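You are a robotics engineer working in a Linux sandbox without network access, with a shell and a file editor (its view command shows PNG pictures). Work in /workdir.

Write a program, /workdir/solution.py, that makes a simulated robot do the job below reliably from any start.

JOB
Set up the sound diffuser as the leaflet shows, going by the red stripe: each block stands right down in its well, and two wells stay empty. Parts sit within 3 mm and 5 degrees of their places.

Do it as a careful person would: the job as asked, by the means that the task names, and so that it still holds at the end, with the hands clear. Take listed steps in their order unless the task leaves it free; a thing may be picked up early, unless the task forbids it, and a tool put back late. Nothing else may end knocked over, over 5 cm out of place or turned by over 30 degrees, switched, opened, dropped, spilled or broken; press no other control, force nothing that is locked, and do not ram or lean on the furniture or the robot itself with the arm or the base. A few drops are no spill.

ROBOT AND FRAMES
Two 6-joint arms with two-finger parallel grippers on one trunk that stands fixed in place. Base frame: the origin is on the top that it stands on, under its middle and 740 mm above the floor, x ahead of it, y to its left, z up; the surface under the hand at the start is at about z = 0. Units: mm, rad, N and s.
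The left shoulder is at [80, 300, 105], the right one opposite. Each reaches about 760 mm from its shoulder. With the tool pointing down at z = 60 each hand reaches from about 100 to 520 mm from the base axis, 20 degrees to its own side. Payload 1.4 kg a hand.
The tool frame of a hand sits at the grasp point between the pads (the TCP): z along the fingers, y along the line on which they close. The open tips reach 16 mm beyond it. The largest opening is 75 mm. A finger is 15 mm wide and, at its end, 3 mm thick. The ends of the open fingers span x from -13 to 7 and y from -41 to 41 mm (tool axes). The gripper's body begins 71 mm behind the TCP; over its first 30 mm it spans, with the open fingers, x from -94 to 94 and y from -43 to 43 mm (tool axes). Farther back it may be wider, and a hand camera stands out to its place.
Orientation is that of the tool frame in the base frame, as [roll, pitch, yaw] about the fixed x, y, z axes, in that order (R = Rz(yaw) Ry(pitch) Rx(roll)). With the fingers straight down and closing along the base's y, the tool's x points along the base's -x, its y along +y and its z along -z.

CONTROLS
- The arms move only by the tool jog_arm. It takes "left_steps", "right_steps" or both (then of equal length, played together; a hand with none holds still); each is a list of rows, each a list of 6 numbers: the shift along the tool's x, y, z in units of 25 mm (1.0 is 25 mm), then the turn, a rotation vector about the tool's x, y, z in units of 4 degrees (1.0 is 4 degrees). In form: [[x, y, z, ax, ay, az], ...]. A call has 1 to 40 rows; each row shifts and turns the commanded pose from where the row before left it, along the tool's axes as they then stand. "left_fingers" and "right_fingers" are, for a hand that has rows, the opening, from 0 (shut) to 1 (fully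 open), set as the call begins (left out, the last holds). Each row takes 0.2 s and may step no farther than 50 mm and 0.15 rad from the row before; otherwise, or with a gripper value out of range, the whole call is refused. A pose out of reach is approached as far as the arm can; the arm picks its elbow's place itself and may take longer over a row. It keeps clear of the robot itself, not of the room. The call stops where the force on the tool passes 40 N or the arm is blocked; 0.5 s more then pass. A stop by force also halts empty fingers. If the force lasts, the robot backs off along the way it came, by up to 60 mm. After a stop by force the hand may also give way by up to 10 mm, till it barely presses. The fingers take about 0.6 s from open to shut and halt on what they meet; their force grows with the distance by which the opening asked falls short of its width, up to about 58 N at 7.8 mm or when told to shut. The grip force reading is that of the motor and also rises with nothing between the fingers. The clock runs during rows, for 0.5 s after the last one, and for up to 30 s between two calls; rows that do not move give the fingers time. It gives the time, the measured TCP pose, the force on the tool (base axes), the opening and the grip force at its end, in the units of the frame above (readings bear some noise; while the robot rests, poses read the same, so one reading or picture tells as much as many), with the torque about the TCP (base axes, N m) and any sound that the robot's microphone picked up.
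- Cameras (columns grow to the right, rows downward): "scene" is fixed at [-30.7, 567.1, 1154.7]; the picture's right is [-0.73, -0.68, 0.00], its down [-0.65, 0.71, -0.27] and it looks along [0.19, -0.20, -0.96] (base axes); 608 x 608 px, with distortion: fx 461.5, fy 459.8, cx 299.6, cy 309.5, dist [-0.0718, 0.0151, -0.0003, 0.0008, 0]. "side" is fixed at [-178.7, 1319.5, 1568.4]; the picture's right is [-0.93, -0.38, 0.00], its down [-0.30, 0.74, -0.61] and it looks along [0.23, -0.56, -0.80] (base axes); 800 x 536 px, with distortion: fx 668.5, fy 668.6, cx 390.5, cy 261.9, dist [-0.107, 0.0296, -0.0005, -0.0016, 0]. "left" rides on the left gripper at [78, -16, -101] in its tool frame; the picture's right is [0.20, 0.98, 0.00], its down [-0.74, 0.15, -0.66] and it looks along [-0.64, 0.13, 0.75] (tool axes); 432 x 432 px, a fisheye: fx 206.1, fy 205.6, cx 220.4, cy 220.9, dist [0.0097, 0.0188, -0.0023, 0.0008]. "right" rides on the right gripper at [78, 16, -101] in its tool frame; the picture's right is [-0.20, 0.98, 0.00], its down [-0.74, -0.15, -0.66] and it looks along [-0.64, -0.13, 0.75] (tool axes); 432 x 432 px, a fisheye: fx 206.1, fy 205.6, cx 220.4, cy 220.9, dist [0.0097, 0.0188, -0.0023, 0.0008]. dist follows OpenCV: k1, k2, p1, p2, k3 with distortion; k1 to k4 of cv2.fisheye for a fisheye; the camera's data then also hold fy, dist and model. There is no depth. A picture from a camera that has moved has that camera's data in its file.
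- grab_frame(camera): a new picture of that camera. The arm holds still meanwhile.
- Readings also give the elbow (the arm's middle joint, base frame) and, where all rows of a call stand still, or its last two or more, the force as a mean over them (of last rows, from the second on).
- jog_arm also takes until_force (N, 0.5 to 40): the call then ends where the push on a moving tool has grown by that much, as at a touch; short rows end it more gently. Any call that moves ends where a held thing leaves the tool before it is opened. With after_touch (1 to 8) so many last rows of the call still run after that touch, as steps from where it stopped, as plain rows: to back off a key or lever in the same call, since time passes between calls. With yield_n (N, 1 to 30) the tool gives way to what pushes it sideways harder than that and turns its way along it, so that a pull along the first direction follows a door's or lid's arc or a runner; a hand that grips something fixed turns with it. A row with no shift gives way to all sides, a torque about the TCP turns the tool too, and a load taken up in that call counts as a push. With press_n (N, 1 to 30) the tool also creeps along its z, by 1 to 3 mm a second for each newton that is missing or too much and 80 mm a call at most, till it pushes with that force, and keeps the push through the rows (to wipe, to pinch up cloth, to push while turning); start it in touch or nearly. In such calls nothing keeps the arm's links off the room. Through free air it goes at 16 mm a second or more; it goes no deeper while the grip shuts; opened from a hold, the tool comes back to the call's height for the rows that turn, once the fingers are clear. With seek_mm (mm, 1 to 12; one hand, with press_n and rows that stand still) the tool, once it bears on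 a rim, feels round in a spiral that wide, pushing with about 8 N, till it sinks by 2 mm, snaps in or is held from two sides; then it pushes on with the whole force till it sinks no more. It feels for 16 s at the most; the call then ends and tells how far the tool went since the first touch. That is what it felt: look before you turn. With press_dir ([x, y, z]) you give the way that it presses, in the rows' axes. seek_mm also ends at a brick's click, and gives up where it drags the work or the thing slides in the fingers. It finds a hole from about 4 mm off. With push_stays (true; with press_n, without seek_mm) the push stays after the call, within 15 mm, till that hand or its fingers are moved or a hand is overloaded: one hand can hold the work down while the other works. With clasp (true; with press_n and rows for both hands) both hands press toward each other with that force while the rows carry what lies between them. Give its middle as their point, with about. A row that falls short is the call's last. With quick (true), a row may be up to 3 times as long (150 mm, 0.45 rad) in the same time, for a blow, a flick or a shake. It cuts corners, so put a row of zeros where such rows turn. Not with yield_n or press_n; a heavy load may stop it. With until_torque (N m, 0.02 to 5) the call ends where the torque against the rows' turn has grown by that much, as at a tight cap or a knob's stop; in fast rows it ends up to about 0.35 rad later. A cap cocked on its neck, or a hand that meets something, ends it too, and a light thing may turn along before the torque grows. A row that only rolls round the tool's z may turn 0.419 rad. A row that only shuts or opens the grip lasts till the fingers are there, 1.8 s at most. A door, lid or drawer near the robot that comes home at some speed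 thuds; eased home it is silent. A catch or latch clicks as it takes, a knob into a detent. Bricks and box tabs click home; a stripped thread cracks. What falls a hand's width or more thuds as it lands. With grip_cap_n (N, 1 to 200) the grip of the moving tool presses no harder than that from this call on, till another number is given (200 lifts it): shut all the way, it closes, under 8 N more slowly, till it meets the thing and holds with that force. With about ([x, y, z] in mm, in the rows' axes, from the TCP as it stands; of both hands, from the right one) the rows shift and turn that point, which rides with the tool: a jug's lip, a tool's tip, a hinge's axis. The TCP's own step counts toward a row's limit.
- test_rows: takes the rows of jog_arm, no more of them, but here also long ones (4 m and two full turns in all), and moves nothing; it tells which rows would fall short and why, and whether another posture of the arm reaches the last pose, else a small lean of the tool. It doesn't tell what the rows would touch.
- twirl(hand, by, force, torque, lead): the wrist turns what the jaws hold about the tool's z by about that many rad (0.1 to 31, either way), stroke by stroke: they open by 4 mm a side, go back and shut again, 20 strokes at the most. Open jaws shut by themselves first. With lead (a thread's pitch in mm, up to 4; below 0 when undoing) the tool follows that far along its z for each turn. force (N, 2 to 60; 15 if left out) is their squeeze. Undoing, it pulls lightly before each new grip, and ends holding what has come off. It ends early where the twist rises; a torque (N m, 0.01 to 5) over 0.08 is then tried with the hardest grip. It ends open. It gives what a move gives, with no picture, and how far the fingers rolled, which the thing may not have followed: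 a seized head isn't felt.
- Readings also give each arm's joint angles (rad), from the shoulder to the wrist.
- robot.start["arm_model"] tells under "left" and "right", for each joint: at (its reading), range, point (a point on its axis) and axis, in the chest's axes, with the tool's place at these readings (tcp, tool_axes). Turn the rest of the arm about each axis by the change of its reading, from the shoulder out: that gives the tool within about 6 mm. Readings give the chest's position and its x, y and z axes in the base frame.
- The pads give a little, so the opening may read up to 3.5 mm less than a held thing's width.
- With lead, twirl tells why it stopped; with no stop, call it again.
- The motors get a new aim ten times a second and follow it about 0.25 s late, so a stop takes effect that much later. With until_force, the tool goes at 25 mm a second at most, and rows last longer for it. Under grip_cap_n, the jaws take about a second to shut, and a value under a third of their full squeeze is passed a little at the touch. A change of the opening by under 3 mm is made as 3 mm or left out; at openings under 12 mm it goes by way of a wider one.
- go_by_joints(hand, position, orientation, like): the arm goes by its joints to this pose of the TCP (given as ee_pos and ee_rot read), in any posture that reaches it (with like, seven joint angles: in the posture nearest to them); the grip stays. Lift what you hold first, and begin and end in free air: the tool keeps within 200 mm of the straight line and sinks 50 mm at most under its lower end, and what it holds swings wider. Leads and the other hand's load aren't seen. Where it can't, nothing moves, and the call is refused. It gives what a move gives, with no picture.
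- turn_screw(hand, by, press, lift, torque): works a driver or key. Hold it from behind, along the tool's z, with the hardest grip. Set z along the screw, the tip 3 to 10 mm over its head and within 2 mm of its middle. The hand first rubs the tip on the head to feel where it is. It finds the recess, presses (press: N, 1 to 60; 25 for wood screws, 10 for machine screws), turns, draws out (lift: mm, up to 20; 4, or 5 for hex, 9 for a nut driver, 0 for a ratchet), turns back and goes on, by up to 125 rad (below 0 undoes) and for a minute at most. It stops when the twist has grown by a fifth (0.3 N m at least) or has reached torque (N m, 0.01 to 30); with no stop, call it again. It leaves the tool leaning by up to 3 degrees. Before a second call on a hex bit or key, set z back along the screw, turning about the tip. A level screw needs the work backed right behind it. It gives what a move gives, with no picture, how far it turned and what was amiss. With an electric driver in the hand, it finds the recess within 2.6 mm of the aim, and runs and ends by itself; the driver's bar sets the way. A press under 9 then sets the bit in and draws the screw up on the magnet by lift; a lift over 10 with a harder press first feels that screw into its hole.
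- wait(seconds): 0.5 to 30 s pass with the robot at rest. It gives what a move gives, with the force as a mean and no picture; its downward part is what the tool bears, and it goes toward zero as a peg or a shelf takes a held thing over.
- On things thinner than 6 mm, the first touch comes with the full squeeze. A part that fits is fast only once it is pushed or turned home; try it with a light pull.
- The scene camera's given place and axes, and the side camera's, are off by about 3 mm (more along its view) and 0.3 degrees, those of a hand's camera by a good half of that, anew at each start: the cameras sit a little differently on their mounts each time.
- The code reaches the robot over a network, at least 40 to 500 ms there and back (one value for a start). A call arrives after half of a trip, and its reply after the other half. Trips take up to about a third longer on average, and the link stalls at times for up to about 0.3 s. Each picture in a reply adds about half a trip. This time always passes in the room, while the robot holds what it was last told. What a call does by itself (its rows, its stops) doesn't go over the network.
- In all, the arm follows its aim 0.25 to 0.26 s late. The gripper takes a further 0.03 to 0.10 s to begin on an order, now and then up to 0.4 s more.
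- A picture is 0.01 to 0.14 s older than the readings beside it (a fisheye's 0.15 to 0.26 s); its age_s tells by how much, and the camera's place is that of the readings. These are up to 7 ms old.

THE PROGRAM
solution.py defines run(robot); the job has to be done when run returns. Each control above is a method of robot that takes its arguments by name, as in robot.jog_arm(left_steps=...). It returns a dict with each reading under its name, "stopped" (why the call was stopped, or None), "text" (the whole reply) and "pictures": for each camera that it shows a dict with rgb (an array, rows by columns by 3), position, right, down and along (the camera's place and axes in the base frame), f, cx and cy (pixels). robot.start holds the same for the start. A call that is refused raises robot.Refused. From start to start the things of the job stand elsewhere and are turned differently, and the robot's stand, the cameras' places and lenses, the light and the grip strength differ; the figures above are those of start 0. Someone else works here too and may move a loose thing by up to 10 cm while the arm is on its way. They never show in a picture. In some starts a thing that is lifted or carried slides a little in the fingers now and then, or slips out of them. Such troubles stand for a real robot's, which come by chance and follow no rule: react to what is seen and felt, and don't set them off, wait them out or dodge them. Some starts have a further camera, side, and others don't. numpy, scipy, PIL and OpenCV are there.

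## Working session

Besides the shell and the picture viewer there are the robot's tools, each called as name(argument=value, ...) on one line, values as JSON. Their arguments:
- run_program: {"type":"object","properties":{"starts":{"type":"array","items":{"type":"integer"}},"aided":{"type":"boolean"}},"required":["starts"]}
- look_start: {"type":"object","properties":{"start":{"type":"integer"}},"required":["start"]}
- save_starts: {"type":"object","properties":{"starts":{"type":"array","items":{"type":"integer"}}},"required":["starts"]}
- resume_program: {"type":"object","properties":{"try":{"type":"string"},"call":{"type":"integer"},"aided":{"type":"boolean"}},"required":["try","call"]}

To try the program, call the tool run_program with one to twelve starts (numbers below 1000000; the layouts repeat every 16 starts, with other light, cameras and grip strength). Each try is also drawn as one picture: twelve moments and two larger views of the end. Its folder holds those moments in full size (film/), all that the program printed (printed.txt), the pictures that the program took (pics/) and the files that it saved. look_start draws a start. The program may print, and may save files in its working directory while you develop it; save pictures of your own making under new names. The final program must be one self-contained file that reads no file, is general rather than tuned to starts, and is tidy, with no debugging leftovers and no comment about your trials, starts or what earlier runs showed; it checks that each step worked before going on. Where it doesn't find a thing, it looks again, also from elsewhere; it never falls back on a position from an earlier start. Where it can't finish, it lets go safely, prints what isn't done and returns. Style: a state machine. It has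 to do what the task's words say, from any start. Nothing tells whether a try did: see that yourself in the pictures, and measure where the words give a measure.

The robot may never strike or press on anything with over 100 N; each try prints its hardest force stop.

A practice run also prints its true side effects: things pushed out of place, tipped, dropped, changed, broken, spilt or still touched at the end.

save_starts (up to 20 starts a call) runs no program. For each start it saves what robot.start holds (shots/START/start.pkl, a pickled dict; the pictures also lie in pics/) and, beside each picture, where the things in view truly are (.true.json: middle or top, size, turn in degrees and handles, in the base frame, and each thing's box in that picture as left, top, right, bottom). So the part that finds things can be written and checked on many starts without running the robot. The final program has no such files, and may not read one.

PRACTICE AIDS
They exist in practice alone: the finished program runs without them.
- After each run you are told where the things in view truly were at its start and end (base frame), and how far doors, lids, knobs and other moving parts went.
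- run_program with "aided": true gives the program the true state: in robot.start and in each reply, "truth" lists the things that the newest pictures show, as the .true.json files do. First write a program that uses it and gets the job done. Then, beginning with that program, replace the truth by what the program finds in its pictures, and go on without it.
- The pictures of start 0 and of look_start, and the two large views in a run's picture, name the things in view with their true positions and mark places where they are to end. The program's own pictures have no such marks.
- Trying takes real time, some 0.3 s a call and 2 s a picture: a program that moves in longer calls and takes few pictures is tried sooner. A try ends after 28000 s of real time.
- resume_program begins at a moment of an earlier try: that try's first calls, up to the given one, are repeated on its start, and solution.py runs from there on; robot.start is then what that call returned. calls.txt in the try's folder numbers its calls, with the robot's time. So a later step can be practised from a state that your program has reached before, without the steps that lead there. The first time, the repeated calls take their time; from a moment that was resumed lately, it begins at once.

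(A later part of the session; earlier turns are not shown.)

```bash
cd /workdir && cat src/p0*.py src/p1*.py
```

```text
"""Sets up the sound diffuser as its leaflet shows.

The left hand reads the plan from the leaflet, calibrates its own joints on the
frame's grid and then sets the blocks in the leaflet's order, short ones first.
Every grasp and every insertion is guided and checked by fitting box models of
the things to the pictures. The job itself is the state machine at the end.

Units: mm, rad, N. Poses are 4 x 4 matrices in the base frame.
"""
import collections
import functools
import itertools

import cv2
import numpy as np
from scipy import ndimage
from scipy.optimize import linear_sum_assignment
from scipy.spatial.transform import Rotation

DEG = np.pi / 180

# The kit. The frame's x axis points away from its red stripe, its y axis to the left.
SIDE = 36.0
LENGTH = {"white": 45.0, "orange": 70.0, "teal": 95.0, "brown": 120.0}
ORDER = sorted(LENGTH, key=LENGTH.get)
ROWS, COLS, EMPTY_WELLS, TRAYS = 4, 5, 2, 2
PITCH, WALL = 41.2, 3.7
PLATE_Z, FLOOR_Z, RIM_Z = 24.0, 25.0, 39.0
FRAME_HALF = (105.0, 125.0)
STRIPE_X, STRIPE_HALF = -96.0, (6.6, 104.0)
TRAY_HALF, TRAY_FLOOR_Z, TRAY_RIM_Z = (64.0, 163.0), 5.0, 13.0
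PANEL_HALF = (51.0, 61.0)  # the leaflet's view from above, in the frame's axes
SHEET_MIDDLE, SHEET_HALF = (86.0, 128.0), (149.0, 210.0)  # the sheet, from that panel's middle
WORK_AREA = ((-150.0, 700.0), (-450.0, 950.0))
UNKNOWN_HEIGHT = 125.0  # allowed for things that haven't been measured

# Each material in neutral light (RGB): facing up, facing sideways, and how much its hue varies.
PAINT = {
    "table": ((150, 157, 138), (105, 110, 93), 0.04),
    "wood": ((150, 127, 90), (85, 67, 42), 0.045),
    "slate": ((76, 74, 72), (45, 44, 43), 0.05),
    "red": ((170, 60, 55), (110, 36, 32), 0.18),
    "white": ((222, 221, 219), (138, 130, 115), 0.045),
    "orange": ((208, 144, 80), (120, 68, 29), 0.08),
    "teal": ((80, 152, 151), (41, 79, 71), 0.14),
    "brown": ((116, 88, 72), (61, 43, 31), 0.045),
}
MATERIALS = list(PAINT)


# ---------------------------------------------------------------- geometry

def turn(vector):
    return Rotation.from_rotvec(vector).as_matrix()


def turn_of(matrix):
    return Rotation.from_matrix(matrix).as_rotvec()


def pose(position=(0, 0, 0), axes=None):
    out = np.eye(4)
    out[:3, 3] = position
    if axes is not None:
        out[:3, :3] = axes
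    return out


def level_pose(x, y, z, yaw):
    return pose((x, y, z), turn((0, 0, yaw)))


def inverse(T):
    return pose(-T[:3, :3].T @ T[:3, 3], T[:3, :3].T)


def apply(T, points):
    return np.asarray(points, float) @ T[:3, :3].T + T[:3, 3]


def shifted(T, offset):
    return pose(T[:3, 3] + offset, T[:3, :3])


def nudged(T, twist):
    """T shifted by twist[:3] and turned about its own origin by twist[3:] (base axes)."""
    return pose(T[:3, 3] + twist[:3], turn(twist[3:]) @ T[:3, :3])


def twist_between(A, B):
    return np.r_[B[:3, 3] - A[:3, 3], turn_of(B[:3, :3] @ A[:3, :3].T)]


def yaw_of(T):
    return np.arctan2(T[1, 0], T[0, 0])


def tilt_of(T):
    return np.arccos(min(1.0, abs(T[2, 2])))


def wrap(angle, period=2 * np.pi):
    return (angle + period / 2) % period - period / 2


def norm(vectors):
    return np.linalg.norm(vectors, axis=-1)


def spread(across, up, tilt, yaw):
    """Covariance of a twist, from its deviations in mm and degrees."""
    return np.diag(np.square([across, across, up, tilt * DEG, tilt * DEG, yaw * DEG]))


CORNERS = np.array(list(itertools.product((-1.0, 1.0), repeat=3)))
QUARTER_TURNS = np.array([pose(axes=turn((0, 0, k * np.pi / 2))) for k in range(4)])
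LYING = pose(axes=turn((0, np.pi / 2, 0)))
SYMMETRIES = np.vstack([QUARTER_TURNS, pose(axes=turn((np.pi, 0, 0))) @ QUARTER_TURNS])


class Body:
    """A rigid thing made of boxes, each given as (pose in the thing, half size, material)."""

    def __init__(self, kind, place, parts, bulk=None):
        self.kind, self.pose, self.parts = kind, place, parts
        self.bulk = bulk or parts  # fewer boxes that fill the same room
        self.trust, self.seen_close = 0.0, False

    @property
    def centre(self):
        return self.pose[:3, 3]

    def at(self, place):
        return Body(self.kind, place, self.parts, self.bulk)

    def boxes(self):
        return [(self.pose @ local, half, material) for local, half, material in self.parts]

    def corners(self):
        return np.vstack([apply(T, CORNERS * half) for T, half, _ in self.boxes()])

    def offset(self, other):
        """How far the corners lie from those of the same thing in another pose, at most."""
        return norm(self.corners()[:, None] - other.corners()).min(1).max()

    def distance(self, points):
        """How far points lie outside the thing; below zero inside it."""
        nearest = np.inf
        for local, half, _ in self.bulk:
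            beyond = np.abs(apply(inverse(self.pose @ local), points)) - half
            nearest = np.minimum(nearest, norm(np.maximum(beyond, 0))
                                 + np.minimum(beyond.max(-1), 0))
        return nearest

    def skin(self):
        """Points all over the thing's first box."""
        T, half, _ = self.boxes()[0]
        return apply(T, box_skin(-half, half, 9))


def box_skin(low, high, spacing):
    ticks = [np.linspace(a, b, int(np.ceil((b - a) / spacing)) + 1) for a, b in zip(low, high)]
    grid = np.stack(np.meshgrid(*ticks), -1).reshape(-1, 3)
    return grid[((grid == low) | (grid == high)).any(1)]


def slab(x, y, half_x, half_y, low, high, material):
    return pose((x, y, (low + high) / 2)), np.array([half_x, half_y, (high - low) / 2]), material


def make_block(kind, place):
    half = LENGTH[kind] / 2
    return Body(kind, place, [slab(0, 0, SIDE / 2, SIDE / 2, -half, half, kind)])


def foot_of(block):
    return apply(block.pose, (0, 0, -LENGTH[block.kind] / 2))


def make_frame(place):
    parts = [slab(0, 0, *FRAME_HALF, 0, PLATE_Z, "slate"),
             slab(STRIPE_X, 0, *STRIPE_HALF, PLATE_Z, PLATE_Z + 0.4, "red")]
    eaves = RIM_Z - WALL / 2
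    walls = [level_pose((i - ROWS / 2) * PITCH, 0, 0, np.pi / 2) for i in range(ROWS + 1)]
    walls += [level_pose(0, (j - COLS / 2) * PITCH, 0, 0) for j in range(COLS + 1)]
    for wall, wells in zip(walls, [COLS] * (ROWS + 1) + [ROWS] * (COLS + 1)):
        half = (wells * PITCH + WALL) / 2
        local, size, _ = slab(0, 0, half, WALL / 2, PLATE_Z, eaves, "wood")
        ridge = pose((0, 0, eaves), turn((np.pi / 4, 0, 0)))
        parts += [(wall @ local, size, "wood"),
                  (wall @ ridge, np.array([half, WALL / 8 ** 0.5, WALL / 8 ** 0.5]), "wood")]
    grid = slab(0, 0, (ROWS * PITCH + WALL) / 2, (COLS * PITCH + WALL) / 2, 0, RIM_Z, "wood")
    return Body("frame", place, parts, [parts[0], grid])


def make_tray(place):
    x, y = TRAY_HALF
    parts = [slab(0, 0, x, y, 0, TRAY_FLOOR_Z, "wood")]
    for side in (-1, 1):
        parts += [slab(side * (x - 2), 0, 2, y, TRAY_FLOOR_Z, TRAY_RIM_Z, "wood"),
                  slab(0, side * (y - 2), x, 2, TRAY_FLOOR_Z, TRAY_RIM_Z, "wood")]
    return Body("tray", place, parts)


def make_leaflet(panel):
    sheet, with_stand = (slab(*SHEET_MIDDLE, *SHEET_HALF, back, 0, "white") for back in (-4, -40))
    return Body("leaflet", panel, [sheet], [with_stand])


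UNKNOWN = Body("unknown", pose(), [slab(0, 0, 2000, 2000, 0, UNKNOWN_HEIGHT, "table")])


def well_pose(well, z):
    """Pose over a well in the frame. Row 0 lies at the stripe, column 0 at the left."""
    row, col = well
    return pose(((row - (ROWS - 1) / 2) * PITCH, ((COLS - 1) / 2 - col) * PITCH, z))


# ---------------------------------------------------------------- pictures

# One finger as seen from the hand camera (tool frame, y from the pad), and the gripper's body.
FINGER_HULL = np.array([(8, -1, 15), (8, 3, 15), (0, -1, 15), (8, 20, -36), (7, 23, -64),
                        (8, 0, -66), (-60, 0, -50), (-60, 20, -66)], float)
PALM_HULL = np.array(list(itertools.product((-94.0, 8.0), (-46.0, 46.0), (-150.0, -66.0))))


class View:
    """A picture with its camera."""

    def __init__(self, picture):
        self.rgb = np.asarray(picture["rgb"], np.float32)
        self.focal = np.array([picture["f"], picture.get("fy", picture["f"])], float)
        self.middle = np.array([picture["cx"], picture["cy"]], float)
        self.dist = np.r_[np.asarray(picture.get("dist", ()), float), np.zeros(5)]
        self.fisheye = picture.get("model") == "fisheye"
        axes = np.array([picture["right"], picture["down"], picture["along"]], float).T
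        self.pose = pose(picture["position"], Rotation.from_matrix(axes).as_matrix())
        self.light = np.ones(3)
        self.usable = np.ones(self.rgb.shape[:2], np.uint8)
        if self.fisheye:
            self.usable[norm(self.pixels() - self.middle) > 1.13 * self.focal[0]] = 0

    def pixels(self, step=1):
        rows, cols = self.usable.shape
        return np.stack(np.meshgrid(np.arange(0.0, cols, step), np.arange(0.0, rows, step)), -1)

    def _stretch(self, angle):
        k, square = self.dist, angle * angle
        return 1 + square * (k[0] + square * (k[1] + square * (k[2] + square * k[3])))

    def _distort(self, flat):
        k, a, b = self.dist, flat[..., 0], flat[..., 1]
        square = np.minimum(a * a + b * b, 2.0)
        radial = 1 + square * (k[0] + square * (k[1] + square * k[4]))
        return np.stack([a * radial + 2 * k[2] * a * b + k[3] * (square + 2 * a * a),
                         b * radial + 2 * k[3] * a * b + k[2] * (square + 2 * b * b)], -1)

    def project(self, points):
        local = (np.asarray(points, float) - self.pose[:3, 3]) @ self.pose[:3, :3]
        if self.fisheye:
            off = norm(local[..., :2]) + 1e-9
            angle = np.arctan2(off, local[..., 2])
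            flat = local[..., :2] * (angle * self._stretch(angle) / off)[..., None]
        else:
            flat = self._distort(local[..., :2] / np.maximum(local[..., 2:], 1.0))
        return flat * self.focal + self.middle

    def rays(self, pixels):
        seen = (np.asarray(pixels, float) - self.middle) / self.focal
        if self.fisheye:
            angle = radius = norm(seen) + 1e-9
            for _ in range(6):
                angle = radius / self._stretch(np.minimum(angle, 1.5))
            local = np.concatenate([seen * (np.sin(angle) / radius)[..., None],
                                    np.cos(angle)[..., None]], -1)
        else:
            flat = seen
            for _ in range(6):
                flat = flat + seen - self._distort(flat)
            local = np.concatenate([flat, np.ones_like(flat[..., :1])], -1)
            local /= norm(local)[..., None]
        return local @ self.pose[:3, :3].T

    def on_level(self, pixels, z):
        """Where the rays through these pixels meet the level plane at height z."""
        rays, eye = self.rays(pixels), self.pose[:3, 3]
        return eye + rays * (z - eye[2]) / np.minimum(rays[..., 2:], -1e-3)

    def shows(self, pixels):
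        return sample(self.usable, pixels, cv2.INTER_NEAREST) > 0

    def mask_hull(self, points, margin):
        """Marks the picture as unusable where the convex hull of these points covers it."""
        share = np.linspace(0, 1, 5)[:, None]
        cover = np.zeros_like(self.usable)
        for a, b, c in itertools.combinations(points, 3):
            outline = np.vstack([p + share * (q - p) for p, q in ((a, b), (b, c), (c, a))])
            cv2.fillPoly(cover, [np.rint(self.project(outline)).astype(np.int32)], 1)
        self.usable[cv2.dilate(cover, np.ones((2 * margin + 1,) * 2, np.uint8)) > 0] = 0

    def mask_balls(self, balls):
        for ball in balls:
            radius = ball[3] * self.focal[0] / norm(ball[:3] - self.pose[:3, 3])
            column, row = np.clip(self.project(ball[:3]), -9999, 9999)
            cv2.circle(self.usable, (int(column), int(row)), int(radius + 2), 0, -1)

    def mask_gripper(self, tool, opening):
        self.mask_hull(apply(tool, PALM_HULL), 2)
        for side in (-1, 1):
            self.mask_hull(apply(tool, (FINGER_HULL + (0, opening / 2, 0)) * (1, side, 1)), 2)

    def measure_light(self, bodies):
        """Takes brightness and colour cast from the bare table."""
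        scene, pixels = Scene(bodies), self.pixels(4)
        ground = self.on_level(pixels, 0)
        bare = (scene.owner[scene.render(self, 4)] == -1) & self.shows(pixels)
        bare &= (np.abs(ground[..., :2] - np.mean(WORK_AREA, 1)) < (250, 450)).all(-1)
        seen = self.rgb[::4, ::4][bare]
        if len(seen) > 100:
            hue = np.log((seen[:, ::2] + 8) / (seen[:, 1:2] + 8))
            off = norm(hue - np.median(hue, 0))
            self.light = np.median(seen[off <= np.median(off)], 0) / PAINT["table"][0]

    def chances(self):
        """How well each material, facing up or sideways, explains each pixel (rows, cols, m, 2)."""
        def traits(rgb):
            logs = np.log(rgb + 3)
            return np.stack([logs[..., 0] - logs[..., 1], logs[..., 2] - logs[..., 1],
                             np.log(rgb.mean(-1) + 3)], -1)

        seen = traits(cv2.GaussianBlur(self.rgb, (0, 0), 0.7))
        out = np.zeros(seen.shape[:2] + (len(PAINT), 2), np.float32)
        for m, (top, side, hue) in enumerate(PAINT.values()):
            for k, (rgb, width, shade) in enumerate([(top, (hue, 1.3 * hue, 0.12), 0.2),
                                                     (side, (1.3 * hue, 1.9 * hue, 0.2), 0.32)]):
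                for step in (-2, -1, 0, 1, 2):
                    lit = np.minimum(rgb * self.light * np.exp(shade * step), 255)
                    off = (seen - np.float32(traits(lit))) / np.float32(width)
                    out[..., m, k] += (np.exp(-0.5 * np.einsum("rcn,rcn->rc", off, off))
                                       * np.float32(0.5 * np.exp(-0.7 * step ** 2) / np.prod(width)))
        return out * (self.usable / (out.sum(3).max(2) + 0.5))[..., None, None]

    def chance_of(self, material):
        return self.chances[:, :, MATERIALS.index(material)].sum(2)

    def mask_room(self):
        """Leaves only the table and what stands on it; returns the table's outline."""
        bare = ndimage.binary_opening(self.chance_of("table") > 0.5, iterations=2)
        labels = ndimage.label(ndimage.binary_dilation(bare, iterations=4))[0]
        top = np.argwhere(labels == np.bincount(labels[bare], minlength=1).argmax())[:, ::-1]
        hull = cv2.convexHull(top.astype(np.int32))[:, 0]
        self.usable &= cv2.fillConvexPoly(np.zeros_like(self.usable), hull, 1)
        self.chances *= self.usable[..., None, None]
        return self.on_level(hull, 0)


def sample(image, pixels, how=cv2.INTER_LINEAR):
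    flat = np.asarray(pixels, np.float32).reshape(-1, 2)
    padded = np.zeros((len(flat) // 1000 + 1, 1000, 2), np.float32)
    padded.reshape(-1, 2)[:len(flat)] = np.clip(flat, -9, 9999)
    values = cv2.remap(image, padded, None, how).reshape(-1, *image.shape[2:])[:len(flat)]
    return values.reshape(np.shape(pixels)[:-1] + image.shape[2:])


class Scene:
    """The faces of some bodies, for ray casting. The last two are the table and the unknown."""

    def __init__(self, bodies):
        self.boxes = [box for body in bodies for box in body.boxes()]
        owners = [i for i, body in enumerate(bodies) for _ in body.parts]
        materials = [MATERIALS.index(material) for _, _, material in self.boxes]
        self.owner = np.r_[np.repeat(owners, 6), -1, -2].astype(int)
        self.material = np.r_[np.repeat(materials, 6), 0, 0].astype(int)
        self.normal = np.vstack([np.vstack([T[:3, :3].T, -T[:3, :3].T]) for T, _, _ in self.boxes]
                                + [[(0, 0, 1), (0, 0, 1)]])

    def cast(self, eye, rays):
        """The face that each ray meets first, and how far off."""
        flat = rays.reshape(-1, 3).astype(np.float32)
        depth = eye[2] / np.maximum(-flat[:, 2], 1e-3) + 20
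        face = len(self.owner) - 1 - (flat[:, 2] < -0.25)
        for k, (T, half, _) in enumerate(self.boxes):
            towards = apply(T, CORNERS * half) - eye
            towards /= norm(towards)[:, None]
            axis = towards.mean(0) / norm(towards.mean(0))
            near = np.flatnonzero(flat @ axis.astype(np.float32) >= (towards @ axis).min() - 1e-5)
            local = T[:3, :3].T.astype(np.float32) @ flat[near].T
            slope = 1 / np.where(np.abs(local) < 1e-7, 1e-7, local)
            middle = (T[:3, :3].T @ (T[:3, 3] - eye)).astype(np.float32)[:, None] * slope
            width = half.astype(np.float32)[:, None] * np.abs(slope)
            entries = middle - width
            entry = entries.max(0)
            hit = np.flatnonzero((entry < (middle + width).min(0)) & (entry > 0)
                                 & (entry < depth[near] - 0.01))
            which = entries[:, hit].argmax(0)
            depth[near[hit]] = entry[hit]
            face[near[hit]] = 6 * k + which + 3 * (local[which, hit] > 0)
        return face.reshape(rays.shape[:-1]), depth.reshape(rays.shape[:-1])

    def render(self, view, step):
        return self.cast(view.pose[:3, 3], view.rays(view.pixels(step)))[0]

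    def colours(self, view, learn):
        """The colour of every face: as painted or, with learn, as the picture shows it."""
        upward = np.clip(1.3 * self.normal[:, 2:], 0, 1)
        paint = np.array([looks[:2] for looks in PAINT.values()])[self.material]
        colours = (upward * paint[:, 0] + (1 - upward) * paint[:, 1]) * view.light
        if learn:
            faces = self.render(view, 2)
            inner = ndimage.minimum_filter(faces, 3) == ndimage.maximum_filter(faces, 3)
            inner &= view.usable[::2, ::2] > 0
            faces, seen = faces[inner], view.rgb[::2, ::2][inner]
            for face in np.flatnonzero(np.bincount(faces, minlength=1) >= 5):
                colours[face] = np.median(seen[faces == face], 0)
        return np.minimum(colours, 255).astype(np.float32)


# ---------------------------------------------------------------- fitting models to edges

PROFILE_STEP = 0.5
PROFILE_HALF = 7


def box_edges(T, half, eye):
    """The edges of a box that face the eye; of a thin rod or a low wall only the telling ones."""
    local_eye = apply(inverse(T), eye)
    for axis in range(3):
        a, b = (axis + 1) % 3, (axis + 2) % 3
        if half[axis] < 5:
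            continue
        for sign_a, sign_b in itertools.product((-1, 1), repeat=2):
            if sign_a * local_eye[a] < half[a] and sign_b * local_eye[b] < half[b]:
                continue
            middle = T[:3, a] * sign_a * half[a] + T[:3, b] * sign_b * half[b]
            if max(half[a], half[b]) < 2 and middle[2] < 1:
                continue
            if half.min() < 2 and half[2] > 2 and middle[2] > 1:
                continue
            if half[2] < 1 and middle[2] < 0:
                continue
            yield T[:3, 3] + middle + np.outer((-1, 1), T[:3, axis] * half[axis])


class Edges:
    """Points on the visible edges of bodies.

    For each, match holds how well the picture fits the expected profile across the edge when
    that is shifted by each of shifts (pixels).
    """

    def __init__(self, view, bodies, others, reach):
        scene, eye = Scene(list(bodies) + list(others)), view.pose[:3, 3]
        points, along, owner = self._candidates(view, bodies, 5.0 if view.fisheye else 2.5)
        pixel = view.project(points)
        tangent = view.project(points + along) - pixel
        normal = tangent[:, ::-1] * (1, -1) / (norm(tangent)[:, None] + 1e-9)
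        distance = norm(points - eye)
        keep = scene.cast(eye, (points - eye) / distance[:, None])[1] > distance - 0.6
        for side in (-1, 0, 1):
            keep &= view.shows(pixel + normal * side * PROFILE_HALF * PROFILE_STEP)
        self.points, self.owner = points[keep], owner[keep]
        self.pixel, self.normal = pixel[keep], normal[keep]
        self.gradient = np.stack([((view.project(self.points + step) - self.pixel)
                                   * self.normal).sum(1) for step in np.eye(3)], 1)
        steps = int(reach / PROFILE_STEP)
        self.shifts = np.arange(-steps, steps + 1) * PROFILE_STEP
        self.match = np.zeros((len(self.points), len(self.shifts)))
        self.contrast = np.zeros(len(self.points))
        if len(self.points):
            self._correlate(view, scene, reach <= 6, steps)

    @staticmethod
    def _candidates(view, bodies, spacing):
        eye = view.pose[:3, 3]
        points, along, owner = [np.zeros((0, 3))], [np.zeros((0, 3))], []
        for index, body in enumerate(bodies):
            for T, half, _ in body.boxes():
                for start, end in box_edges(T, half, eye):
                    length = norm(np.diff(view.project([start, end]), axis=0))[0]
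                    count = int(min(length, 400) / spacing)
                    share = (np.arange(count)[:, None] + 0.75) / (count + 0.5)
                    points.append(start + share * (end - start))
                    along.append(np.tile((end - start) / norm(end - start), (count, 1)))
                    owner += [index] * count
        return np.vstack(points), np.vstack(along), np.array(owner, int)

    def _across(self, offsets):
        return self.pixel[:, None] + self.normal[:, None] * offsets[None, :, None]

    def _correlate(self, view, scene, learn, steps):
        fine = np.arange(-2 * PROFILE_HALF - 4, 2 * PROFILE_HALF + 4) + 0.5
        faces = scene.cast(view.pose[:3, 3], view.rays(self._across(fine * PROFILE_STEP / 2)))[0]
        model = ndimage.gaussian_filter1d(scene.colours(view, learn)[faces], 3.2, 1, mode="nearest")
        model = (model[:, 3:-3:2] + model[:, 4:-2:2]) / 2
        model -= model.mean(1, keepdims=True)
        size = model.shape[1]
        pixels = self._across(np.arange(-steps - PROFILE_HALF, steps + PROFILE_HALF + 1)
                              * PROFILE_STEP)
        slide = np.lib.stride_tricks.sliding_window_view
        seen = slide(sample(view.rgb, pixels), size, 1)
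        seen = seen - seen.mean(3, keepdims=True)
        model_power = np.square(model).sum((1, 2))[:, None]
        floor = np.maximum(0.015 * model_power, 3 * size * 1.5)
        seen_power = np.square(seen).sum((2, 3)) + floor
        match = np.einsum("nscl,nlc->ns", seen, model) / np.sqrt(seen_power * model_power + 1e-6)
        self.contrast = np.sqrt(model_power[:, 0] / (3 * size))
        self.match = match * slide(view.shows(pixels), size, 1).all(2)
        self.match[self.contrast < 2] = 0

    def join(self, other):
        for name in ("points", "owner", "pixel", "normal", "gradient", "match", "contrast"):
            setattr(self, name, np.concatenate([getattr(self, name), getattr(other, name)]))
        return self

    def jacobian(self, origin):
        """Shift of each point across its edge for a twist about origin."""
        return np.hstack([self.gradient, np.cross(self.points - origin, self.gradient)])

    def support(self, shifts, slack):
        """Summed match for each row of candidate shifts, each allowed to be off by slack."""
        score = np.clip((self.match - 0.6) / 0.35, 0, 1) ** 2
        score = ndimage.maximum_filter1d(score, 2 * int(slack / PROFILE_STEP) + 1, 1)
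        score = np.pad(score, ((0, 0), (1, 1)))
        index = np.rint((shifts - self.shifts[0]) / PROFILE_STEP).astype(int) + 1
        return score[np.arange(len(score)), np.clip(index, 0, score.shape[1] - 1)].sum(-1)

    def nearest(self, expected, width):
        """The best matching shift near the expected one, with a weight from 0 to 1."""
        left, middle, right = self.match[:, :-2], self.match[:, 1:-1], self.match[:, 2:]
        shifts = self.shifts[1:-1]
        merit = middle - 0.05 * np.square((shifts - expected[:, None]) / width)
        merit[(middle < left) | (middle <= right) | (middle < 0.6)] = -np.inf
        at = np.arange(len(merit)), merit.argmax(1)
        bend = np.minimum(left[at] - 2 * middle[at] + right[at], -1e-6)
        found = shifts[at[1]] + PROFILE_STEP * np.clip((left[at] - right[at]) / (2 * bend), -1, 1)
        weight = np.clip((middle[at] - 0.6) / 0.3, 0, 1) * np.isfinite(merit[at])
        return found, weight * np.clip(1 - np.square((found - expected) / (2.5 * width)), 0, 1) ** 2


class Outline(Edges):
    """The edges of a block in the hand's uneven shade: wherever its smooth faces end."""

    ROUNDING = 0.35  # pixels by which a rounded edge seems to lie inside a sharp one
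    GAP, DEPTH = 5, 11  # the stretch inside an edge that has to be smooth, in profile steps

    def _correlate(self, view, scene, learn, steps):
        margin, lag = self.GAP + self.DEPTH, self.GAP + self.DEPTH // 2
        towards = (view.project(self.points.mean(0)) - self.pixel) * self.normal
        inward = np.sign(towards.sum(1, keepdims=True))
        pixels = self._across(np.arange(-steps - margin, steps + margin + 1) * PROFILE_STEP)
        pixels += (self.ROUNDING * inward * self.normal)[:, None]
        along = self.normal[:, None, ::-1] * (1, -1)
        seen = np.mean([sample(view.rgb, pixels + k * along) for k in range(-2, 3)], 0)
        slope = norm(ndimage.gaussian_filter1d(seen, 1.2, 1, order=1)) + 1e-6
        rough = ndimage.maximum_filter1d(slope, self.DEPTH, 1)
        rough = np.where(inward > 0, np.roll(rough, -lag, 1), np.roll(rough, lag, 1))
        clear, peak = ndimage.maximum_filter1d([slope / (slope + rough + 0.3), slope], 5, 2)
        match = clear * slope / peak * ndimage.minimum_filter1d(view.shows(pixels), 9, 1)
        self.match, self.contrast[:] = match[:, margin:-margin], np.inf


class Fit:
    """Moves bodies and a camera, within their spreads, till the edges lie on those of the views.

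    loose pairs each body to be matched with the covariance of its pose (None if it is known);
    others only hide things. camera is the covariance of the first view's pose. Afterwards
    share and count tell how much of each body's edges was found.
    """

    EDGE_NOISE = 0.9

    def __init__(self, views, loose, others, reaches, search, camera=None, finder=Edges):
        self.views, self.others, self.finder = views, others, finder
        self.bodies = [body for body, _ in loose]
        self.free = [(thing, thing.pose, cov) for thing, cov in [(views[0], camera)] + loose
                     if cov is not None]
        for number, reach in enumerate(reaches):
            self._improve(reach, search if number == 0 else 0)

    def _improve(self, reach, search):
        edges = functools.reduce(Edges.join, (self.finder(view, self.bodies, self.others, reach)
                                              for view in self.views))
        size = 6 * len(self.free)
        J, prior, moved = np.zeros((len(edges.points), size)), np.zeros((size, size)), np.zeros(size)
        for k, (thing, start, cov) in enumerate(self.free):
            part = slice(6 * k, 6 * k + 6)
            sign = -1 if thing in self.views else (edges.owner == self.bodies.index(thing))[:, None]
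            J[:, part] = sign * edges.jacobian(thing.pose[:3, 3])
            prior[part, part] = np.linalg.inv(cov)
            moved[part] = twist_between(start, thing.pose)
        step = np.zeros(size)
        if search:
            step[:6] = self._search(edges, J[:, :6], self.free[0][2], search)
        for width in np.geomspace(2.0 if search else reach / 2, 0.7, 8):
            found, weight = edges.nearest(J @ step, width)
            weighted = J.T * weight / max(self.EDGE_NOISE, width) ** 2
            step = np.linalg.solve(weighted @ J + prior, weighted @ found - prior @ moved)
        for k, (thing, _, _) in enumerate(self.free):
            thing.pose = nudged(thing.pose, step[6 * k:6 * k + 6])
        self.edges, self.error = edges, found - J @ step
        self.good = (weight > 0.2) & (np.abs(self.error) < 1.0)

    @staticmethod
    def _search(edges, J, cov, tries):
        """The twist with the most support, by rounds of ever narrower random guesses."""
        random, root = np.random.default_rng(0), np.linalg.cholesky(cov)
        best = np.zeros((1, 6))
        for scale, slack, kept in ((1.2, 2.0, 40), (0.4, 1.5, 20), (0.15, 1.0, 10), (0.06, 0.5, 1)):
            guesses = best[random.integers(len(best), size=tries)]
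            guesses = np.vstack([best, guesses + scale * random.standard_normal((tries, 6))])
            merit = edges.support(guesses @ (J @ root).T, slack) - 0.3 * np.square(guesses).sum(1)
            best = guesses[np.argsort(-merit)[:kept]]
        return root @ best[0]

    def _of(self, body):
        clear = self.edges.contrast >= 3
        return clear if body is None else clear & (self.edges.owner == self.bodies.index(body))

    def count(self, body=None):
        return int(self.good[self._of(body)].sum())

    def share(self, body=None):
        return self.count(body) / max(1, self._of(body).sum())

    def merit(self, body, enough=15):
        return self.share(body) * min(1.0, self.count(body) / enough)
```

```bash
cd /workdir && cat src/p2*.py src/p3*.py
```

```text
# ---------------------------------------------------------------- finding things

MAP_CELL = 3.0
MAP_X, MAP_Y = np.meshgrid(*(np.arange(*span, MAP_CELL) for span in WORK_AREA), indexing="ij")


def to_map(view, image, z=0.0):
    """An image that goes with a view, laid out on the level plane at height z."""
    pixels = view.project(np.stack([MAP_X, MAP_Y, np.full_like(MAP_X, z)], -1))
    return sample(image.astype(np.float32), pixels)


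def map_cells(points):
    return ((np.asarray(points)[..., :2] - np.min(WORK_AREA, 1)) / MAP_CELL)[..., ::-1]


def find_rectangles(view, z, layers, yaws, least, apart):
    """Level poses at height z where a pattern of rectangles fits, the best first.

    layers lists (picture of chances, [(x, half x, half y, weight), ...]).
    """
    maps = [to_map(view, image, z) for image, _ in layers]
    size = max(np.hypot(abs(x) + a, b) for _, pattern in layers for x, a, b, _ in pattern)
    ticks = np.arange(-int(size / MAP_CELL), int(size / MAP_CELL) + 1) * MAP_CELL
    offsets = np.add.outer(ticks, 1j * ticks)
    scores = np.zeros((len(yaws),) + MAP_X.shape, np.float32)
    for score, yaw in zip(scores, yaws):
        local = offsets * np.exp(-1j * yaw)
        for plan, (_, pattern) in zip(maps, layers):
            kernel = np.zeros(local.shape, np.float32)
            for x, half_x, half_y, weight in pattern:
                inside = (np.abs(local.real - x) <= half_x) & (np.abs(local.imag) <= half_y)
                kernel += weight * inside / inside.sum()
            score += cv2.filter2D(plan, -1, kernel, borderType=cv2.BORDER_CONSTANT)
    best, found = scores.max(0), []
    while best.max() > least and len(found) < 14:
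        at = np.unravel_index(best.argmax(), best.shape)
        found.append(level_pose(MAP_X[at], MAP_Y[at], z, yaws[scores[:, at[0], at[1]].argmax()]))
        best[np.hypot(MAP_X - MAP_X[at], MAP_Y - MAP_Y[at]) < apart] = -1
    return found


def find_frame(view, seated, others):
    """The frame, by its red stripe and its grid. seated lists its blocks in its own axes."""
    def matched(place, reach):
        filled = Body("frame", place, make_frame(place).parts + [b.boxes()[0] for b in seated])
        fit = Fit([view], [(filled, spread(6, 0.01, 0.01, 2))], others, reaches=(reach, 3, 3),
                  search=500)
        return fit.merit(filled, 150), filled.pose

    layers = [(view.chance_of("red"), [(STRIPE_X, *STRIPE_HALF, 1.0)]),
              (view.chance_of("slate") - view.chance_of("table"), [(0, *FRAME_HALF, 0.8)])]
    guesses = find_rectangles(view, PLATE_Z, layers, np.arange(0, 360, 3) * DEG, 0.25, 25)[:7]
    share, place = max((matched(shifted(guess, (0, 0, -PLATE_Z)), 20 if view.fisheye else 8)
                        for guess in guesses), key=lambda match: match[0], default=(0, None))
    while share > 0.5:
        rival = max((matched(place @ quarter @ pose((PITCH, 0, 0)) @ quarter.T, 3)
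                     for quarter in QUARTER_TURNS), key=lambda match: match[0])
        if rival[0] < share + 0.02:
            return make_frame(place) if rival[0] < share - 0.07 else None
        share, place = rival
    return None


def find_trays(view, frame):
    """The wooden trays, as patches of their size with bare table round them."""
    x, y = TRAY_HALF
    layers = [(view.chance_of("wood") - view.chance_of("slate"), [(0, x, y, 2.0)]),
              (view.chance_of("table"), [(0, x, y, -4.5), (0, x + 15, y + 15, 4.0)])]
    places = find_rectangles(view, TRAY_RIM_Z, layers, np.arange(0, 180, 2) * DEG, 0.8, 200)
    return [make_tray(shifted(place, (0, 0, -TRAY_RIM_Z))) for place in places
            if frame.distance(place[:3, 3]) > x / 2][:TRAYS]


def support_height(point, bodies):
    """The height of the tray or table under a point."""
    over = [body for body in bodies if body.kind == "tray"
            and body.distance(np.r_[point[:2], 2.0]) < 0]
    return TRAY_FLOOR_Z if over else 0.0


def at_rest(block, bodies):
    """The pose in which a block rests flat on the tray or table; None if it is far from that."""
    up = max(np.vstack([block.pose[:3, :3].T, -block.pose[:3, :3].T]), key=lambda axis: axis[2])
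    level = block.at(nudged(block.pose, np.r_[0, 0, 0, np.cross(up, (0, 0, 1))]))
    drop = level.corners()[:, 2].min() - support_height(block.centre, bodies)
    flat = up[2] > np.cos(3 * DEG) and abs(drop) < 7
    return shifted(level.pose, (0, 0, -drop)) if flat else None


def colour_evidence(views, block, others):
    """How well the block's colour fills its outline and stops there, and how much of it shows."""
    colours, showing = np.transpose([colour_in_view(view, block, others) for view in views])
    return np.average(colours, weights=showing + 1e-6), showing.max()


def colour_in_view(view, block, others):
    corners = view.project(block.corners())
    border = 0.25 * np.ptp(corners, axis=0)
    low = np.clip(corners.min(0) - border, -100, 900)
    high = np.clip(corners.max(0) + border, -100, 900)
    pixels = np.stack(np.meshgrid(*(np.linspace(a, b, 44) for a, b in zip(low, high))), -1)
    eye, rays, usable = view.pose[:3, 3], view.rays(pixels), view.shows(pixels)
    own, behind = Scene([block]), Scene(others)
    (face, depth), (other_face, other_depth) = own.cast(eye, rays), behind.cast(eye, rays)
    covered = own.owner[face] == 0
    seen = covered & (depth < other_depth) & usable
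    if seen.sum() < 10:
        return 0.0, 0.0
    column, row = np.rint(np.clip(pixels, 0, np.array(view.usable.shape[::-1]) - 1)).astype(int).T
    chances = view.chances[row.T, column.T]
    top, side = np.moveaxis(chances[:, :, MATERIALS.index(block.kind)], -1, 0)
    backdrop = np.take_along_axis(chances.sum(3), behind.material[other_face][..., None], 2)[..., 0]
    fill = np.where(own.normal[face, 2] > 0.6, top + 0.6 * side, side + 0.7 * top)[seen].mean()
    around = ndimage.binary_dilation(covered, iterations=6) & usable
    around &= ~ndimage.binary_dilation(covered, iterations=2)
    spill = np.maximum(top + side - backdrop, 0)[around].sum()
    return float(fill - spill / max(1, around.sum())), seen.sum() / covered.sum()


def overlap(block, others):
    skin = np.vstack([block.skin(), block.centre])
    return max([0.0] + [-body.distance(skin).min() for body in others
                        if body.kind != "tray" and norm(body.centre - block.centre) < 450])


def standing_guesses(view, kind, known):
    top, side = np.moveaxis(view.chances[:, :, MATERIALS.index(kind)], -1, 0)
    scene = Scene([body for body in known if body.kind in (kind, "leaflet")])
    taken = (scene.owner[scene.render(view, 2)] >= 0).astype(np.uint8)
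    tops = (top + 0.25 * side) * (cv2.resize(taken, top.shape[::-1]) == 0)
    pattern = [(0, SIDE / 2, SIDE / 2, 1.4), (0, SIDE / 2 + 9, SIDE / 2 + 9, -1.0)]
    yaws = np.arange(0, 90, 15) * DEG
    for face in find_rectangles(view, LENGTH[kind] + 3, [(tops, pattern)], yaws, 0.25, 25):
        z = support_height(face[:3, 3], known) + LENGTH[kind] / 2
        yield make_block(kind, level_pose(*face[:2, 3], z, yaw_of(face)))


def match_block(views, block, others, doubt):
    """Fits a block to the views; returns how far that can be trusted, zero if it isn't there."""
    fit = Fit(views, [(block, doubt)], others, (16 if views[0].fisheye else 6.5, 3, 2), 400)
    colour, showing = colour_evidence(views, block, others)
    trust = colour + fit.merit(block)
    return trust if min(colour, showing + 0.1, fit.share()) > 0.35 and trust > 1.1 else 0.0


def gripped(place):
    """The nearest pose (tool frame) that a block can have between the shut fingers."""
    return pose(place[:3, 3] * (1, 0, 1), turn((0, np.arctan2(place[0, 2], place[2, 2]), 0)))


def match_load(view, held, tool, others):
    """The held block (tool frame) as the view has it, allowing for ever wider slides.

    A wider slide is believed only if it fits clearly better.
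    """
    axes, best = np.kron(np.eye(2), tool[:3, :3]), None
    for slide in (0.8, 4, 12):
        load, reach = held.at(tool @ gripped(held.pose)), 2 + 3 * slide
        doubt = np.diag(np.square([slide, 0.6, slide, 0.3 * DEG, slide * DEG, 0.5 * DEG]))
        fit = Fit([view], [(load, axes @ doubt @ axes.T)], others, reaches=(reach, 3, 2),
                  search=int(60 * reach), finder=Outline)
        if best is None or fit.merit(load) > best.trust + 0.07:
            best = held.at(inverse(tool) @ load.pose)
            best.trust = fit.merit(load)
    return best


def find_standing(view, known):
    """Blocks that stand beside the known things, on the table or a tray."""
    guesses = [guess for kind in ORDER for guess in standing_guesses(view, kind, known)
               if overlap(guess, known) < 12]
    likely, found = [], []
    for guess in guesses:
        if overlap(guess, likely) < 6 and colour_evidence([view], guess, known)[0] > 0.3:
            likely.append(guess)
    for block in guesses:
        others = known + [other for other in likely
                          if other is not block and overlap(block, [other]) == 0]
        if colour_evidence([view], block, others)[0] > 0.15:
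            block.trust = match_block([view], block, others, spread(3.5, 1.5, 0.3, 12))
    for block in sorted(guesses, key=lambda guess: -guess.trust):
        if block.trust and overlap(block, known + found) < 6:
            found.append(block)
    return found


class Table:
    """The table's top and the clutter on it, as an obstacle.

    How tall the clutter is isn't known, so it counts as something to shun, but never as a touch.
    """

    def __init__(self, view, close_views, known):
        self.view = view
        outline = np.rint(map_cells(view.mask_room())).astype(np.int32)
        self.top = cv2.fillConvexPoly(np.zeros(MAP_X.shape, np.uint8), outline, 1)
        self.bare = np.any([to_map(v, ndimage.median_filter(v.chance_of("table"), 3)) > 0.4
                            for v in [view] + close_views], 0)
        self.note_clutter(known)

    def note_clutter(self, known):
        """Takes all for clutter that is neither bare table nor one of the known things."""
        scene = Scene(known)
        explained = to_map(self.view, scene.owner[scene.render(self.view, 1)] >= 0) > 0.5
        clutter = ~(self.bare | ndimage.binary_dilation(explained, iterations=3))
        bulky = ndimage.binary_opening(clutter & (to_map(self.view, self.view.usable) > 0.5),
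                                       iterations=3)
        self.free_room, self.hand_room = (
            np.float32(MAP_CELL * ndimage.distance_transform_edt(~m)) for m in (clutter, bulky))

    def bears(self, points):
        return sample(self.top, map_cells(points)) > 0

    def room_at(self, point):
        """How far from a point the table is seen to be free of clutter."""
        return sample(self.free_room * self.top, map_cells(point))

    def corners(self):
        return UNKNOWN.corners()

    def distance(self, points):
        aside = sample(self.hand_room, map_cells(points))
        return np.maximum(np.maximum(aside, UNKNOWN.distance(points)), 6)


class StrayColour:
    """Where some views have a block's colour although no known thing accounts for it."""

    def __init__(self, views, kind, known, table):
        self.views, self.kind, self.known, self.table = views, kind, known, table
        self.solids = [Body(body.kind, body.pose, body.bulk[:1]) for body in known]
        self.maps = [self._map(view) for view in views]
        half = make_block(kind, pose()).parts[0][1]
        points, normals = [], []
        for normal in np.vstack([np.eye(3), -np.eye(3)]):
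            inset = (half - 4.5) * (normal == 0)
            points.append(box_skin(half * normal - inset, half * normal + inset, 10))
            normals.append(np.tile(normal, (len(points[-1]), 1)))
        self.points, self.normals = np.vstack(points), np.vstack(normals)

    def _map(self, view):
        """For each pixel, how much it speaks for such a block, and how far off the known lies."""
        scene, pixels = Scene(self.known), view.pixels()
        faces, depth = scene.cast(view.pose[:3, 3], view.rays(pixels))
        expected = np.take_along_axis(view.chances.sum(3), scene.material[faces][..., None], 2)
        printed = [k for k, body in enumerate(self.known) if body.kind == "leaflet"]
        motley = np.isin(scene.owner[faces], printed) | ~self.table.bears(view.on_level(pixels, 0))
        gain = view.chance_of(self.kind) - np.maximum(expected[..., 0], np.where(motley, 1, 0.3))
        return np.dstack([gain * view.usable, depth]).astype(np.float32)

    def spots(self):
        """Points near which such a block may be, the likeliest first."""
        peaks, spots = [], []
        for view, (gain, depth) in zip(self.views, (np.moveaxis(m, 2, 0) for m in self.maps)):
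            size = 2 * int(SIDE / 2 * view.focal[0] / view.pose[2, 3]) + 1
            blurred = cv2.blur(np.maximum(gain, 0), (size, size))
            for row, col in np.argwhere((blurred == ndimage.maximum_filter(blurred, 2 * size))
                                        & (blurred > 0.2)):
                ray = view.rays((col, row))
                peaks.append((-blurred[row, col], *view.pose[:3, 3] + ray * (depth[row, col] - 30)))
        for _, *spot in sorted(peaks):
            if all(norm(other - spot) > 55 for other in spots):
                spots.append(np.array(spot))
        return spots

    def _cover(self, centres, turns, near):
        """How much stray colour a block covers in each pose, less how deep it sinks into things."""
        axes = turns.as_matrix().transpose(0, 2, 1)
        points, normals = centres[:, None] + self.points @ axes, self.normals @ axes
        gaps = np.min([points[..., 2]] + [body.distance(points) for body in near], 0)
        total = 0.004 * np.minimum(gaps.min(1) + 1, 0)
        for view, stray in zip(self.views, self.maps):
            gain, depth = np.moveaxis(sample(stray, view.project(points)), 2, 0)
            sight = view.pose[:3, 3] - points
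            facing = np.maximum((normals * sight).sum(2), 0) / norm(sight)
            total += (gain * facing * (norm(sight) < depth + 2)).mean(1) / len(self.views)
        return total

    def guesses(self, spot):
        """The standing, lying and leaning blocks near a spot that cover the colour best."""
        random, count = np.random.default_rng(0), 160
        near = [body for body in self.solids if body.distance(spot) < 110]
        for first, tilt in ((0, 0), (90, 0), (90, 0.3), (45, 1.5)):
            centres, turns = spot[None], Rotation.from_rotvec([(0, first * DEG, 0)])
            for scale, kept in zip(np.geomspace(1, 0.06, 10), np.geomspace(30, 3, 10).astype(int)):
                parents = np.arange(count) % len(centres)
                steps = scale * random.standard_normal((count, 6))
                steps[:len(centres)] = 0
                centres = centres[parents] + 18 * steps[:, :3]
                turns = Rotation.from_rotvec(steps[:, 3:] * (tilt, tilt, 1.2)) * turns[parents]
                cover = self._cover(centres, turns, near)
                best = np.argsort(-cover)[:kept]
                centres, turns = centres[best], turns[best]
            if cover.max() > 0.015:
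                yield make_block(self.kind, pose(centres[0], turns[0].as_matrix()))

    def block_near(self, spot):
        """The block near a spot, however it lies; None if its edges don't bear it out."""
        found = []
        for block in self.guesses(spot):
            for doubt in (spread(4, 4, 8, 12), spread(2, 2, 3, 3)):
                block.trust = match_block(self.views, block, self.known, doubt)
            skin = block.skin()
            gap = min([skin[:, 2].min()] + [body.distance(skin).min() for body in self.known])
            if block.trust > 1.3 and gap < 12 and overlap(block, self.solids) < 6:
                found.append(block)
        return max(found, key=lambda block: block.trust, default=None)


# ---------------------------------------------------------------- reading the leaflet

PANEL_CORNERS = np.array([(1, 1), (1, -1), (-1, -1), (-1, 1)], np.float32)


def quadrilateral(points):
    """The corners, clockwise in the picture, of an outline that has four straight sides."""
    hull = cv2.convexHull(points.astype(np.float32))
    rough = cv2.approxPolyDP(hull, 0.04 * cv2.arcLength(hull, True), True)[:, 0]
    if len(rough) != 4:
        return None
    lines, on_side = [], np.zeros(len(points), bool)
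    for a, b in zip(rough, np.roll(rough, -1, 0)):
        local = (points - a) @ (1, 1j) / ((b - a) @ (1, 1j))
        near = (np.abs(local.imag) < 0.08) & (np.abs(local.real - 0.5) < 0.4)
        if near.sum() < 8:
            return None
        dx, dy, x, y = cv2.fitLine(points[near].astype(np.float32), cv2.DIST_HUBER, 0, 0.01,
                                   0.01)[:, 0]
        lines.append(np.array([dy, -dx, dx * y - dy * x], float))
        on_side |= np.abs(points @ lines[-1][:2] + lines[-1][2]) < 2
    corners = np.cross(np.roll(lines, 1, 0), lines)
    return (corners[:, :2] / corners[:, 2:]).astype(np.float32) if on_side.mean() > 0.8 else None


def dark_panels(view):
    """Poses in which the leaflet's view from above could be a dark patch of this picture."""
    grey = cv2.GaussianBlur(view.rgb.min(2), (0, 0), 0.6)
    paper = cv2.morphologyEx(grey, cv2.MORPH_CLOSE, np.ones((61, 61), np.uint8))
    lens = np.diag([view.focal[0], view.focal[0], 1.0])
    model = np.column_stack([PANEL_CORNERS * PANEL_HALF, np.zeros(4)])
    for level in (0.6, 0.72):
        dark = ndimage.binary_fill_holes(grey < level * paper).astype(np.uint8)
        dark = cv2.morphologyEx(dark, cv2.MORPH_OPEN, np.ones((7, 7), np.uint8))
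        for outline in cv2.findContours(dark * view.usable, cv2.RETR_LIST,
                                        cv2.CHAIN_APPROX_NONE)[0]:
            if not 700 < cv2.contourArea(outline) < 30000:
                continue
            rays = view.rays(outline[:, 0])
            axes = Rotation.align_vectors([rays.mean(0), view.pose[:3, 0]], [(0, 0, 1), (1, 0, 0)],
                                          weights=[1000, 1])[0].as_matrix()
            local = rays @ axes
            corners = quadrilateral(view.focal[0] * local[:, :2] / np.maximum(local[:, 2:], 0.1))
            for shift in range(0 if corners is None else 4):
                _, turns, places, misfits = cv2.solvePnPGeneric(
                    model, np.roll(corners, shift, 0), lens, None, flags=cv2.SOLVEPNP_IPPE)
                for vector, place, misfit in zip(turns, places, misfits):
                    if misfit < 1.0:
                        yield pose(view.pose[:3, 3], axes) @ pose(place[:, 0], turn(vector[:, 0]))


def panel_patch(view, panel, x, y, half_x, half_y):
    """The colours in a patch of the leaflet's view from above, given in the frame's measures."""
    patch = np.array(list(itertools.product(x + half_x * np.linspace(-1, 1, 5),
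                                            y + half_y * np.linspace(-1, 1, 5), [0.0])))
    pixels = view.project(apply(panel, patch * PANEL_HALF[1] / FRAME_HALF[1]))
    return np.where(view.shows(pixels)[:, None], sample(view.rgb, pixels), np.nan)


def printed_kind(colour):
    """Which block a printed colour (as a share of the paper's) stands for; None for no block."""
    red, green, blue = colour
    if red < 0.8 * green:
        return "teal"
    if blue > 0.55:
        return "white"
    if red > 0.5 and red > 1.6 * blue:
        return "orange"
    return "brown" if red > 1.17 * blue else None


def read_leaflet(view):
    """The plan {well: kind} and the leaflet, if the picture shows all of the view from above."""
    wells = list(itertools.product(range(ROWS), range(COLS)))
    for panel in dark_panels(view):
        leaflet = make_leaflet(panel)
        if abs(panel[2, 1]) > 0.1 or panel[2, 2] < 0.1 or abs(leaflet.corners()[:, 2].min()) > 25:
            continue
        paper = np.median(panel_patch(view, panel, 0, -FRAME_HALF[1] - 16, 70, 4), 0) + 1
        red, green, blue = np.median(panel_patch(view, panel, STRIPE_X, 0, 2, 70), 0) / paper
        cells = np.array([panel_patch(view, panel, *well_pose(well, 0)[:2, 3], 8, 8)
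                          for well in wells]) / paper
        if red > 1.35 * max(green, blue) and cells.std(1).mean(1).max() < 0.07:
            plan = {well: printed_kind(colour) for well, colour in zip(wells, np.median(cells, 1))}
            plan = {well: kind for well, kind in plan.items() if kind}
            if len(plan) == len(wells) - EMPTY_WELLS:
                return plan, leaflet
    return None, None

# ---------------------------------------------------------------- the arm's geometry

class Kinematics:
    """Forward and inverse kinematics of one arm, from the robot's own arm model."""

    JOINTS = [0, 1, 3, 4, 5, 6]
    HAND_MIDDLE = (-35, 0, -110)

    def __init__(self, start, hand):
        model = start["arm_model"][hand]
        chest = np.array(start["chest position"], float)
        self.at, self.limits, self.points, self.axes = (
            np.array(model[key], float)[self.JOINTS] for key in ("at", "range", "point", "axis"))
        self.points += chest
        self.axes /= norm(self.axes)[:, None]
        tool_axes = Rotation.from_matrix(np.array(model["tool_axes"], float).T).as_matrix()
        self.tool = pose(model["tcp"] + chest, tool_axes)
        self.base = self.points[0] * (1, 1, 0)
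        cross = self.points[5] + self.axes[5] * ((self.points[4] - self.points[5]) @ self.axes[5])
        self.cross = apply(inverse(self.tool), cross)
        self.heading = np.arctan2(*(cross - self.base)[1::-1])
        plane = np.array([np.cos(self.heading), np.sin(self.heading), 1j])
        self.shoulder = (self.points[1] - self.base) @ plane
        self.links = np.diff(np.vstack([self.points[1:4], cross]), axis=0) @ plane
        self.pitch = np.angle(self.axes[4] @ plane)
        self.skews = np.array([np.cross(np.eye(3), axis) for axis in self.axes])

    def frames(self, joints):
        """How each link has moved from the model's posture (..., 6, 4, 4)."""
        angles = (np.asarray(joints) - self.at)[..., None, None]
        axes = (np.eye(3) + np.sin(angles) * self.skews
                + (1 - np.cos(angles)) * (self.skews @ self.skews))
        out = np.zeros(axes.shape[:-2] + (4, 4))
        out[..., :3, :3], out[..., 3, 3] = axes, 1
        out[..., :3, 3] = self.points - (axes @ self.points[..., None])[..., 0]
        for k in range(1, 6):
            out[..., k, :, :] = out[..., k - 1, :, :] @ out[..., k, :, :]
        return out

    def forward(self, joints):
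        return self.frames(joints)[..., 5, :, :] @ self.tool

    def inverse(self, T):
        """Joint angles for tool poses (..., 4, 4), elbow up; NaN where the arm is too short."""
        axes = T[..., :3, :3] @ self.tool[:3, :3].T
        cross = T[..., :3, :3] @ self.cross + T[..., :3, 3] - self.base
        heading = np.arctan2(cross[..., 1], cross[..., 0])
        cos, sin = np.cos(heading), np.sin(heading)
        plane, normal = np.stack([cos, sin, 1j + 0 * cos], -1), np.stack([-sin, cos, 0 * cos], -1)
        roll_axis, mark = axes @ self.axes[5], axes @ self.axes[4]
        yaw_axis = np.cross(normal, roll_axis)
        pitch = wrap(self.pitch - np.angle((yaw_axis * plane).sum(-1)))
        reach = (cross * plane).sum(-1) - self.links[2] * np.exp(-1j * pitch) - self.shoulder
        upper, fore = np.abs(self.links[:2])
        with np.errstate(invalid="ignore"):
            lift = np.arccos((upper ** 2 + np.abs(reach) ** 2 - fore ** 2)
                             / (2 * upper * np.abs(reach)))
            elbow = upper * np.exp(1j * (np.angle(reach) + lift))
            first = -np.angle(elbow / self.links[0])
            second = -np.angle((reach - elbow) / self.links[1])
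        return self.at + np.stack([
            wrap(heading - self.heading) * np.sign(self.axes[0, 2]),
            first, second - first, pitch - second,
            np.arcsin(self.axes[3] @ self.axes[5])
            - np.arcsin(np.clip((normal * roll_axis).sum(-1), -1, 1)),
            np.arctan2((np.cross(yaw_axis, mark) * roll_axis).sum(-1), (yaw_axis * mark).sum(-1)),
        ], -1)

    def levers(self, joints):
        """The lever with which the hand's weight turns each joint."""
        frames = self.frames(joints)
        axes = (frames[..., :3, :3] @ self.axes[..., None])[..., 0]
        points = (frames[..., :3, :3] @ self.points[..., None])[..., 0] + frames[..., :3, 3]
        weight = (frames[..., 5:, :3, :] @ self.tool) @ (*self.HAND_MIDDLE, 1)
        return np.cross(weight - points, axes)[..., 2]

    def outline(self, joints):
        """Balls (middle, radius) that cover the arm."""
        frames = self.frames(joints)
        knots = [self.base] + [apply(frames[k], self.points[k]) for k in (1, 2, 3, 4)]
        knots += list(apply(frames[5] @ self.tool, [(-44, 0, -150), (-44, 0, -80), (-10, 0, -10),
                                                    (0, 0, -100), (82, -16, -105)]))
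        radii = [55, 50, 65, 45, 55, 60, 85, 60, 25, 45]
        balls = np.column_stack([knots, radii])
        return np.vstack([np.linspace(a, b, 10) for a, b in zip(balls, balls[1:])])

    def slack(self, joints):
        """How far the nearest joint is from its end."""
        room = np.minimum(joints - self.limits[:, 0], self.limits[:, 1] - joints).min(-1)
        return np.nan_to_num(room, nan=-1.0)


def tool_axes(heading, lean):
    """Fingers down, closing across the heading, their tips swung towards it by lean."""
    return turn((0, 0, heading)) @ turn((0, -lean, 0)) @ np.diag([-1.0, 1.0, -1.0])
```

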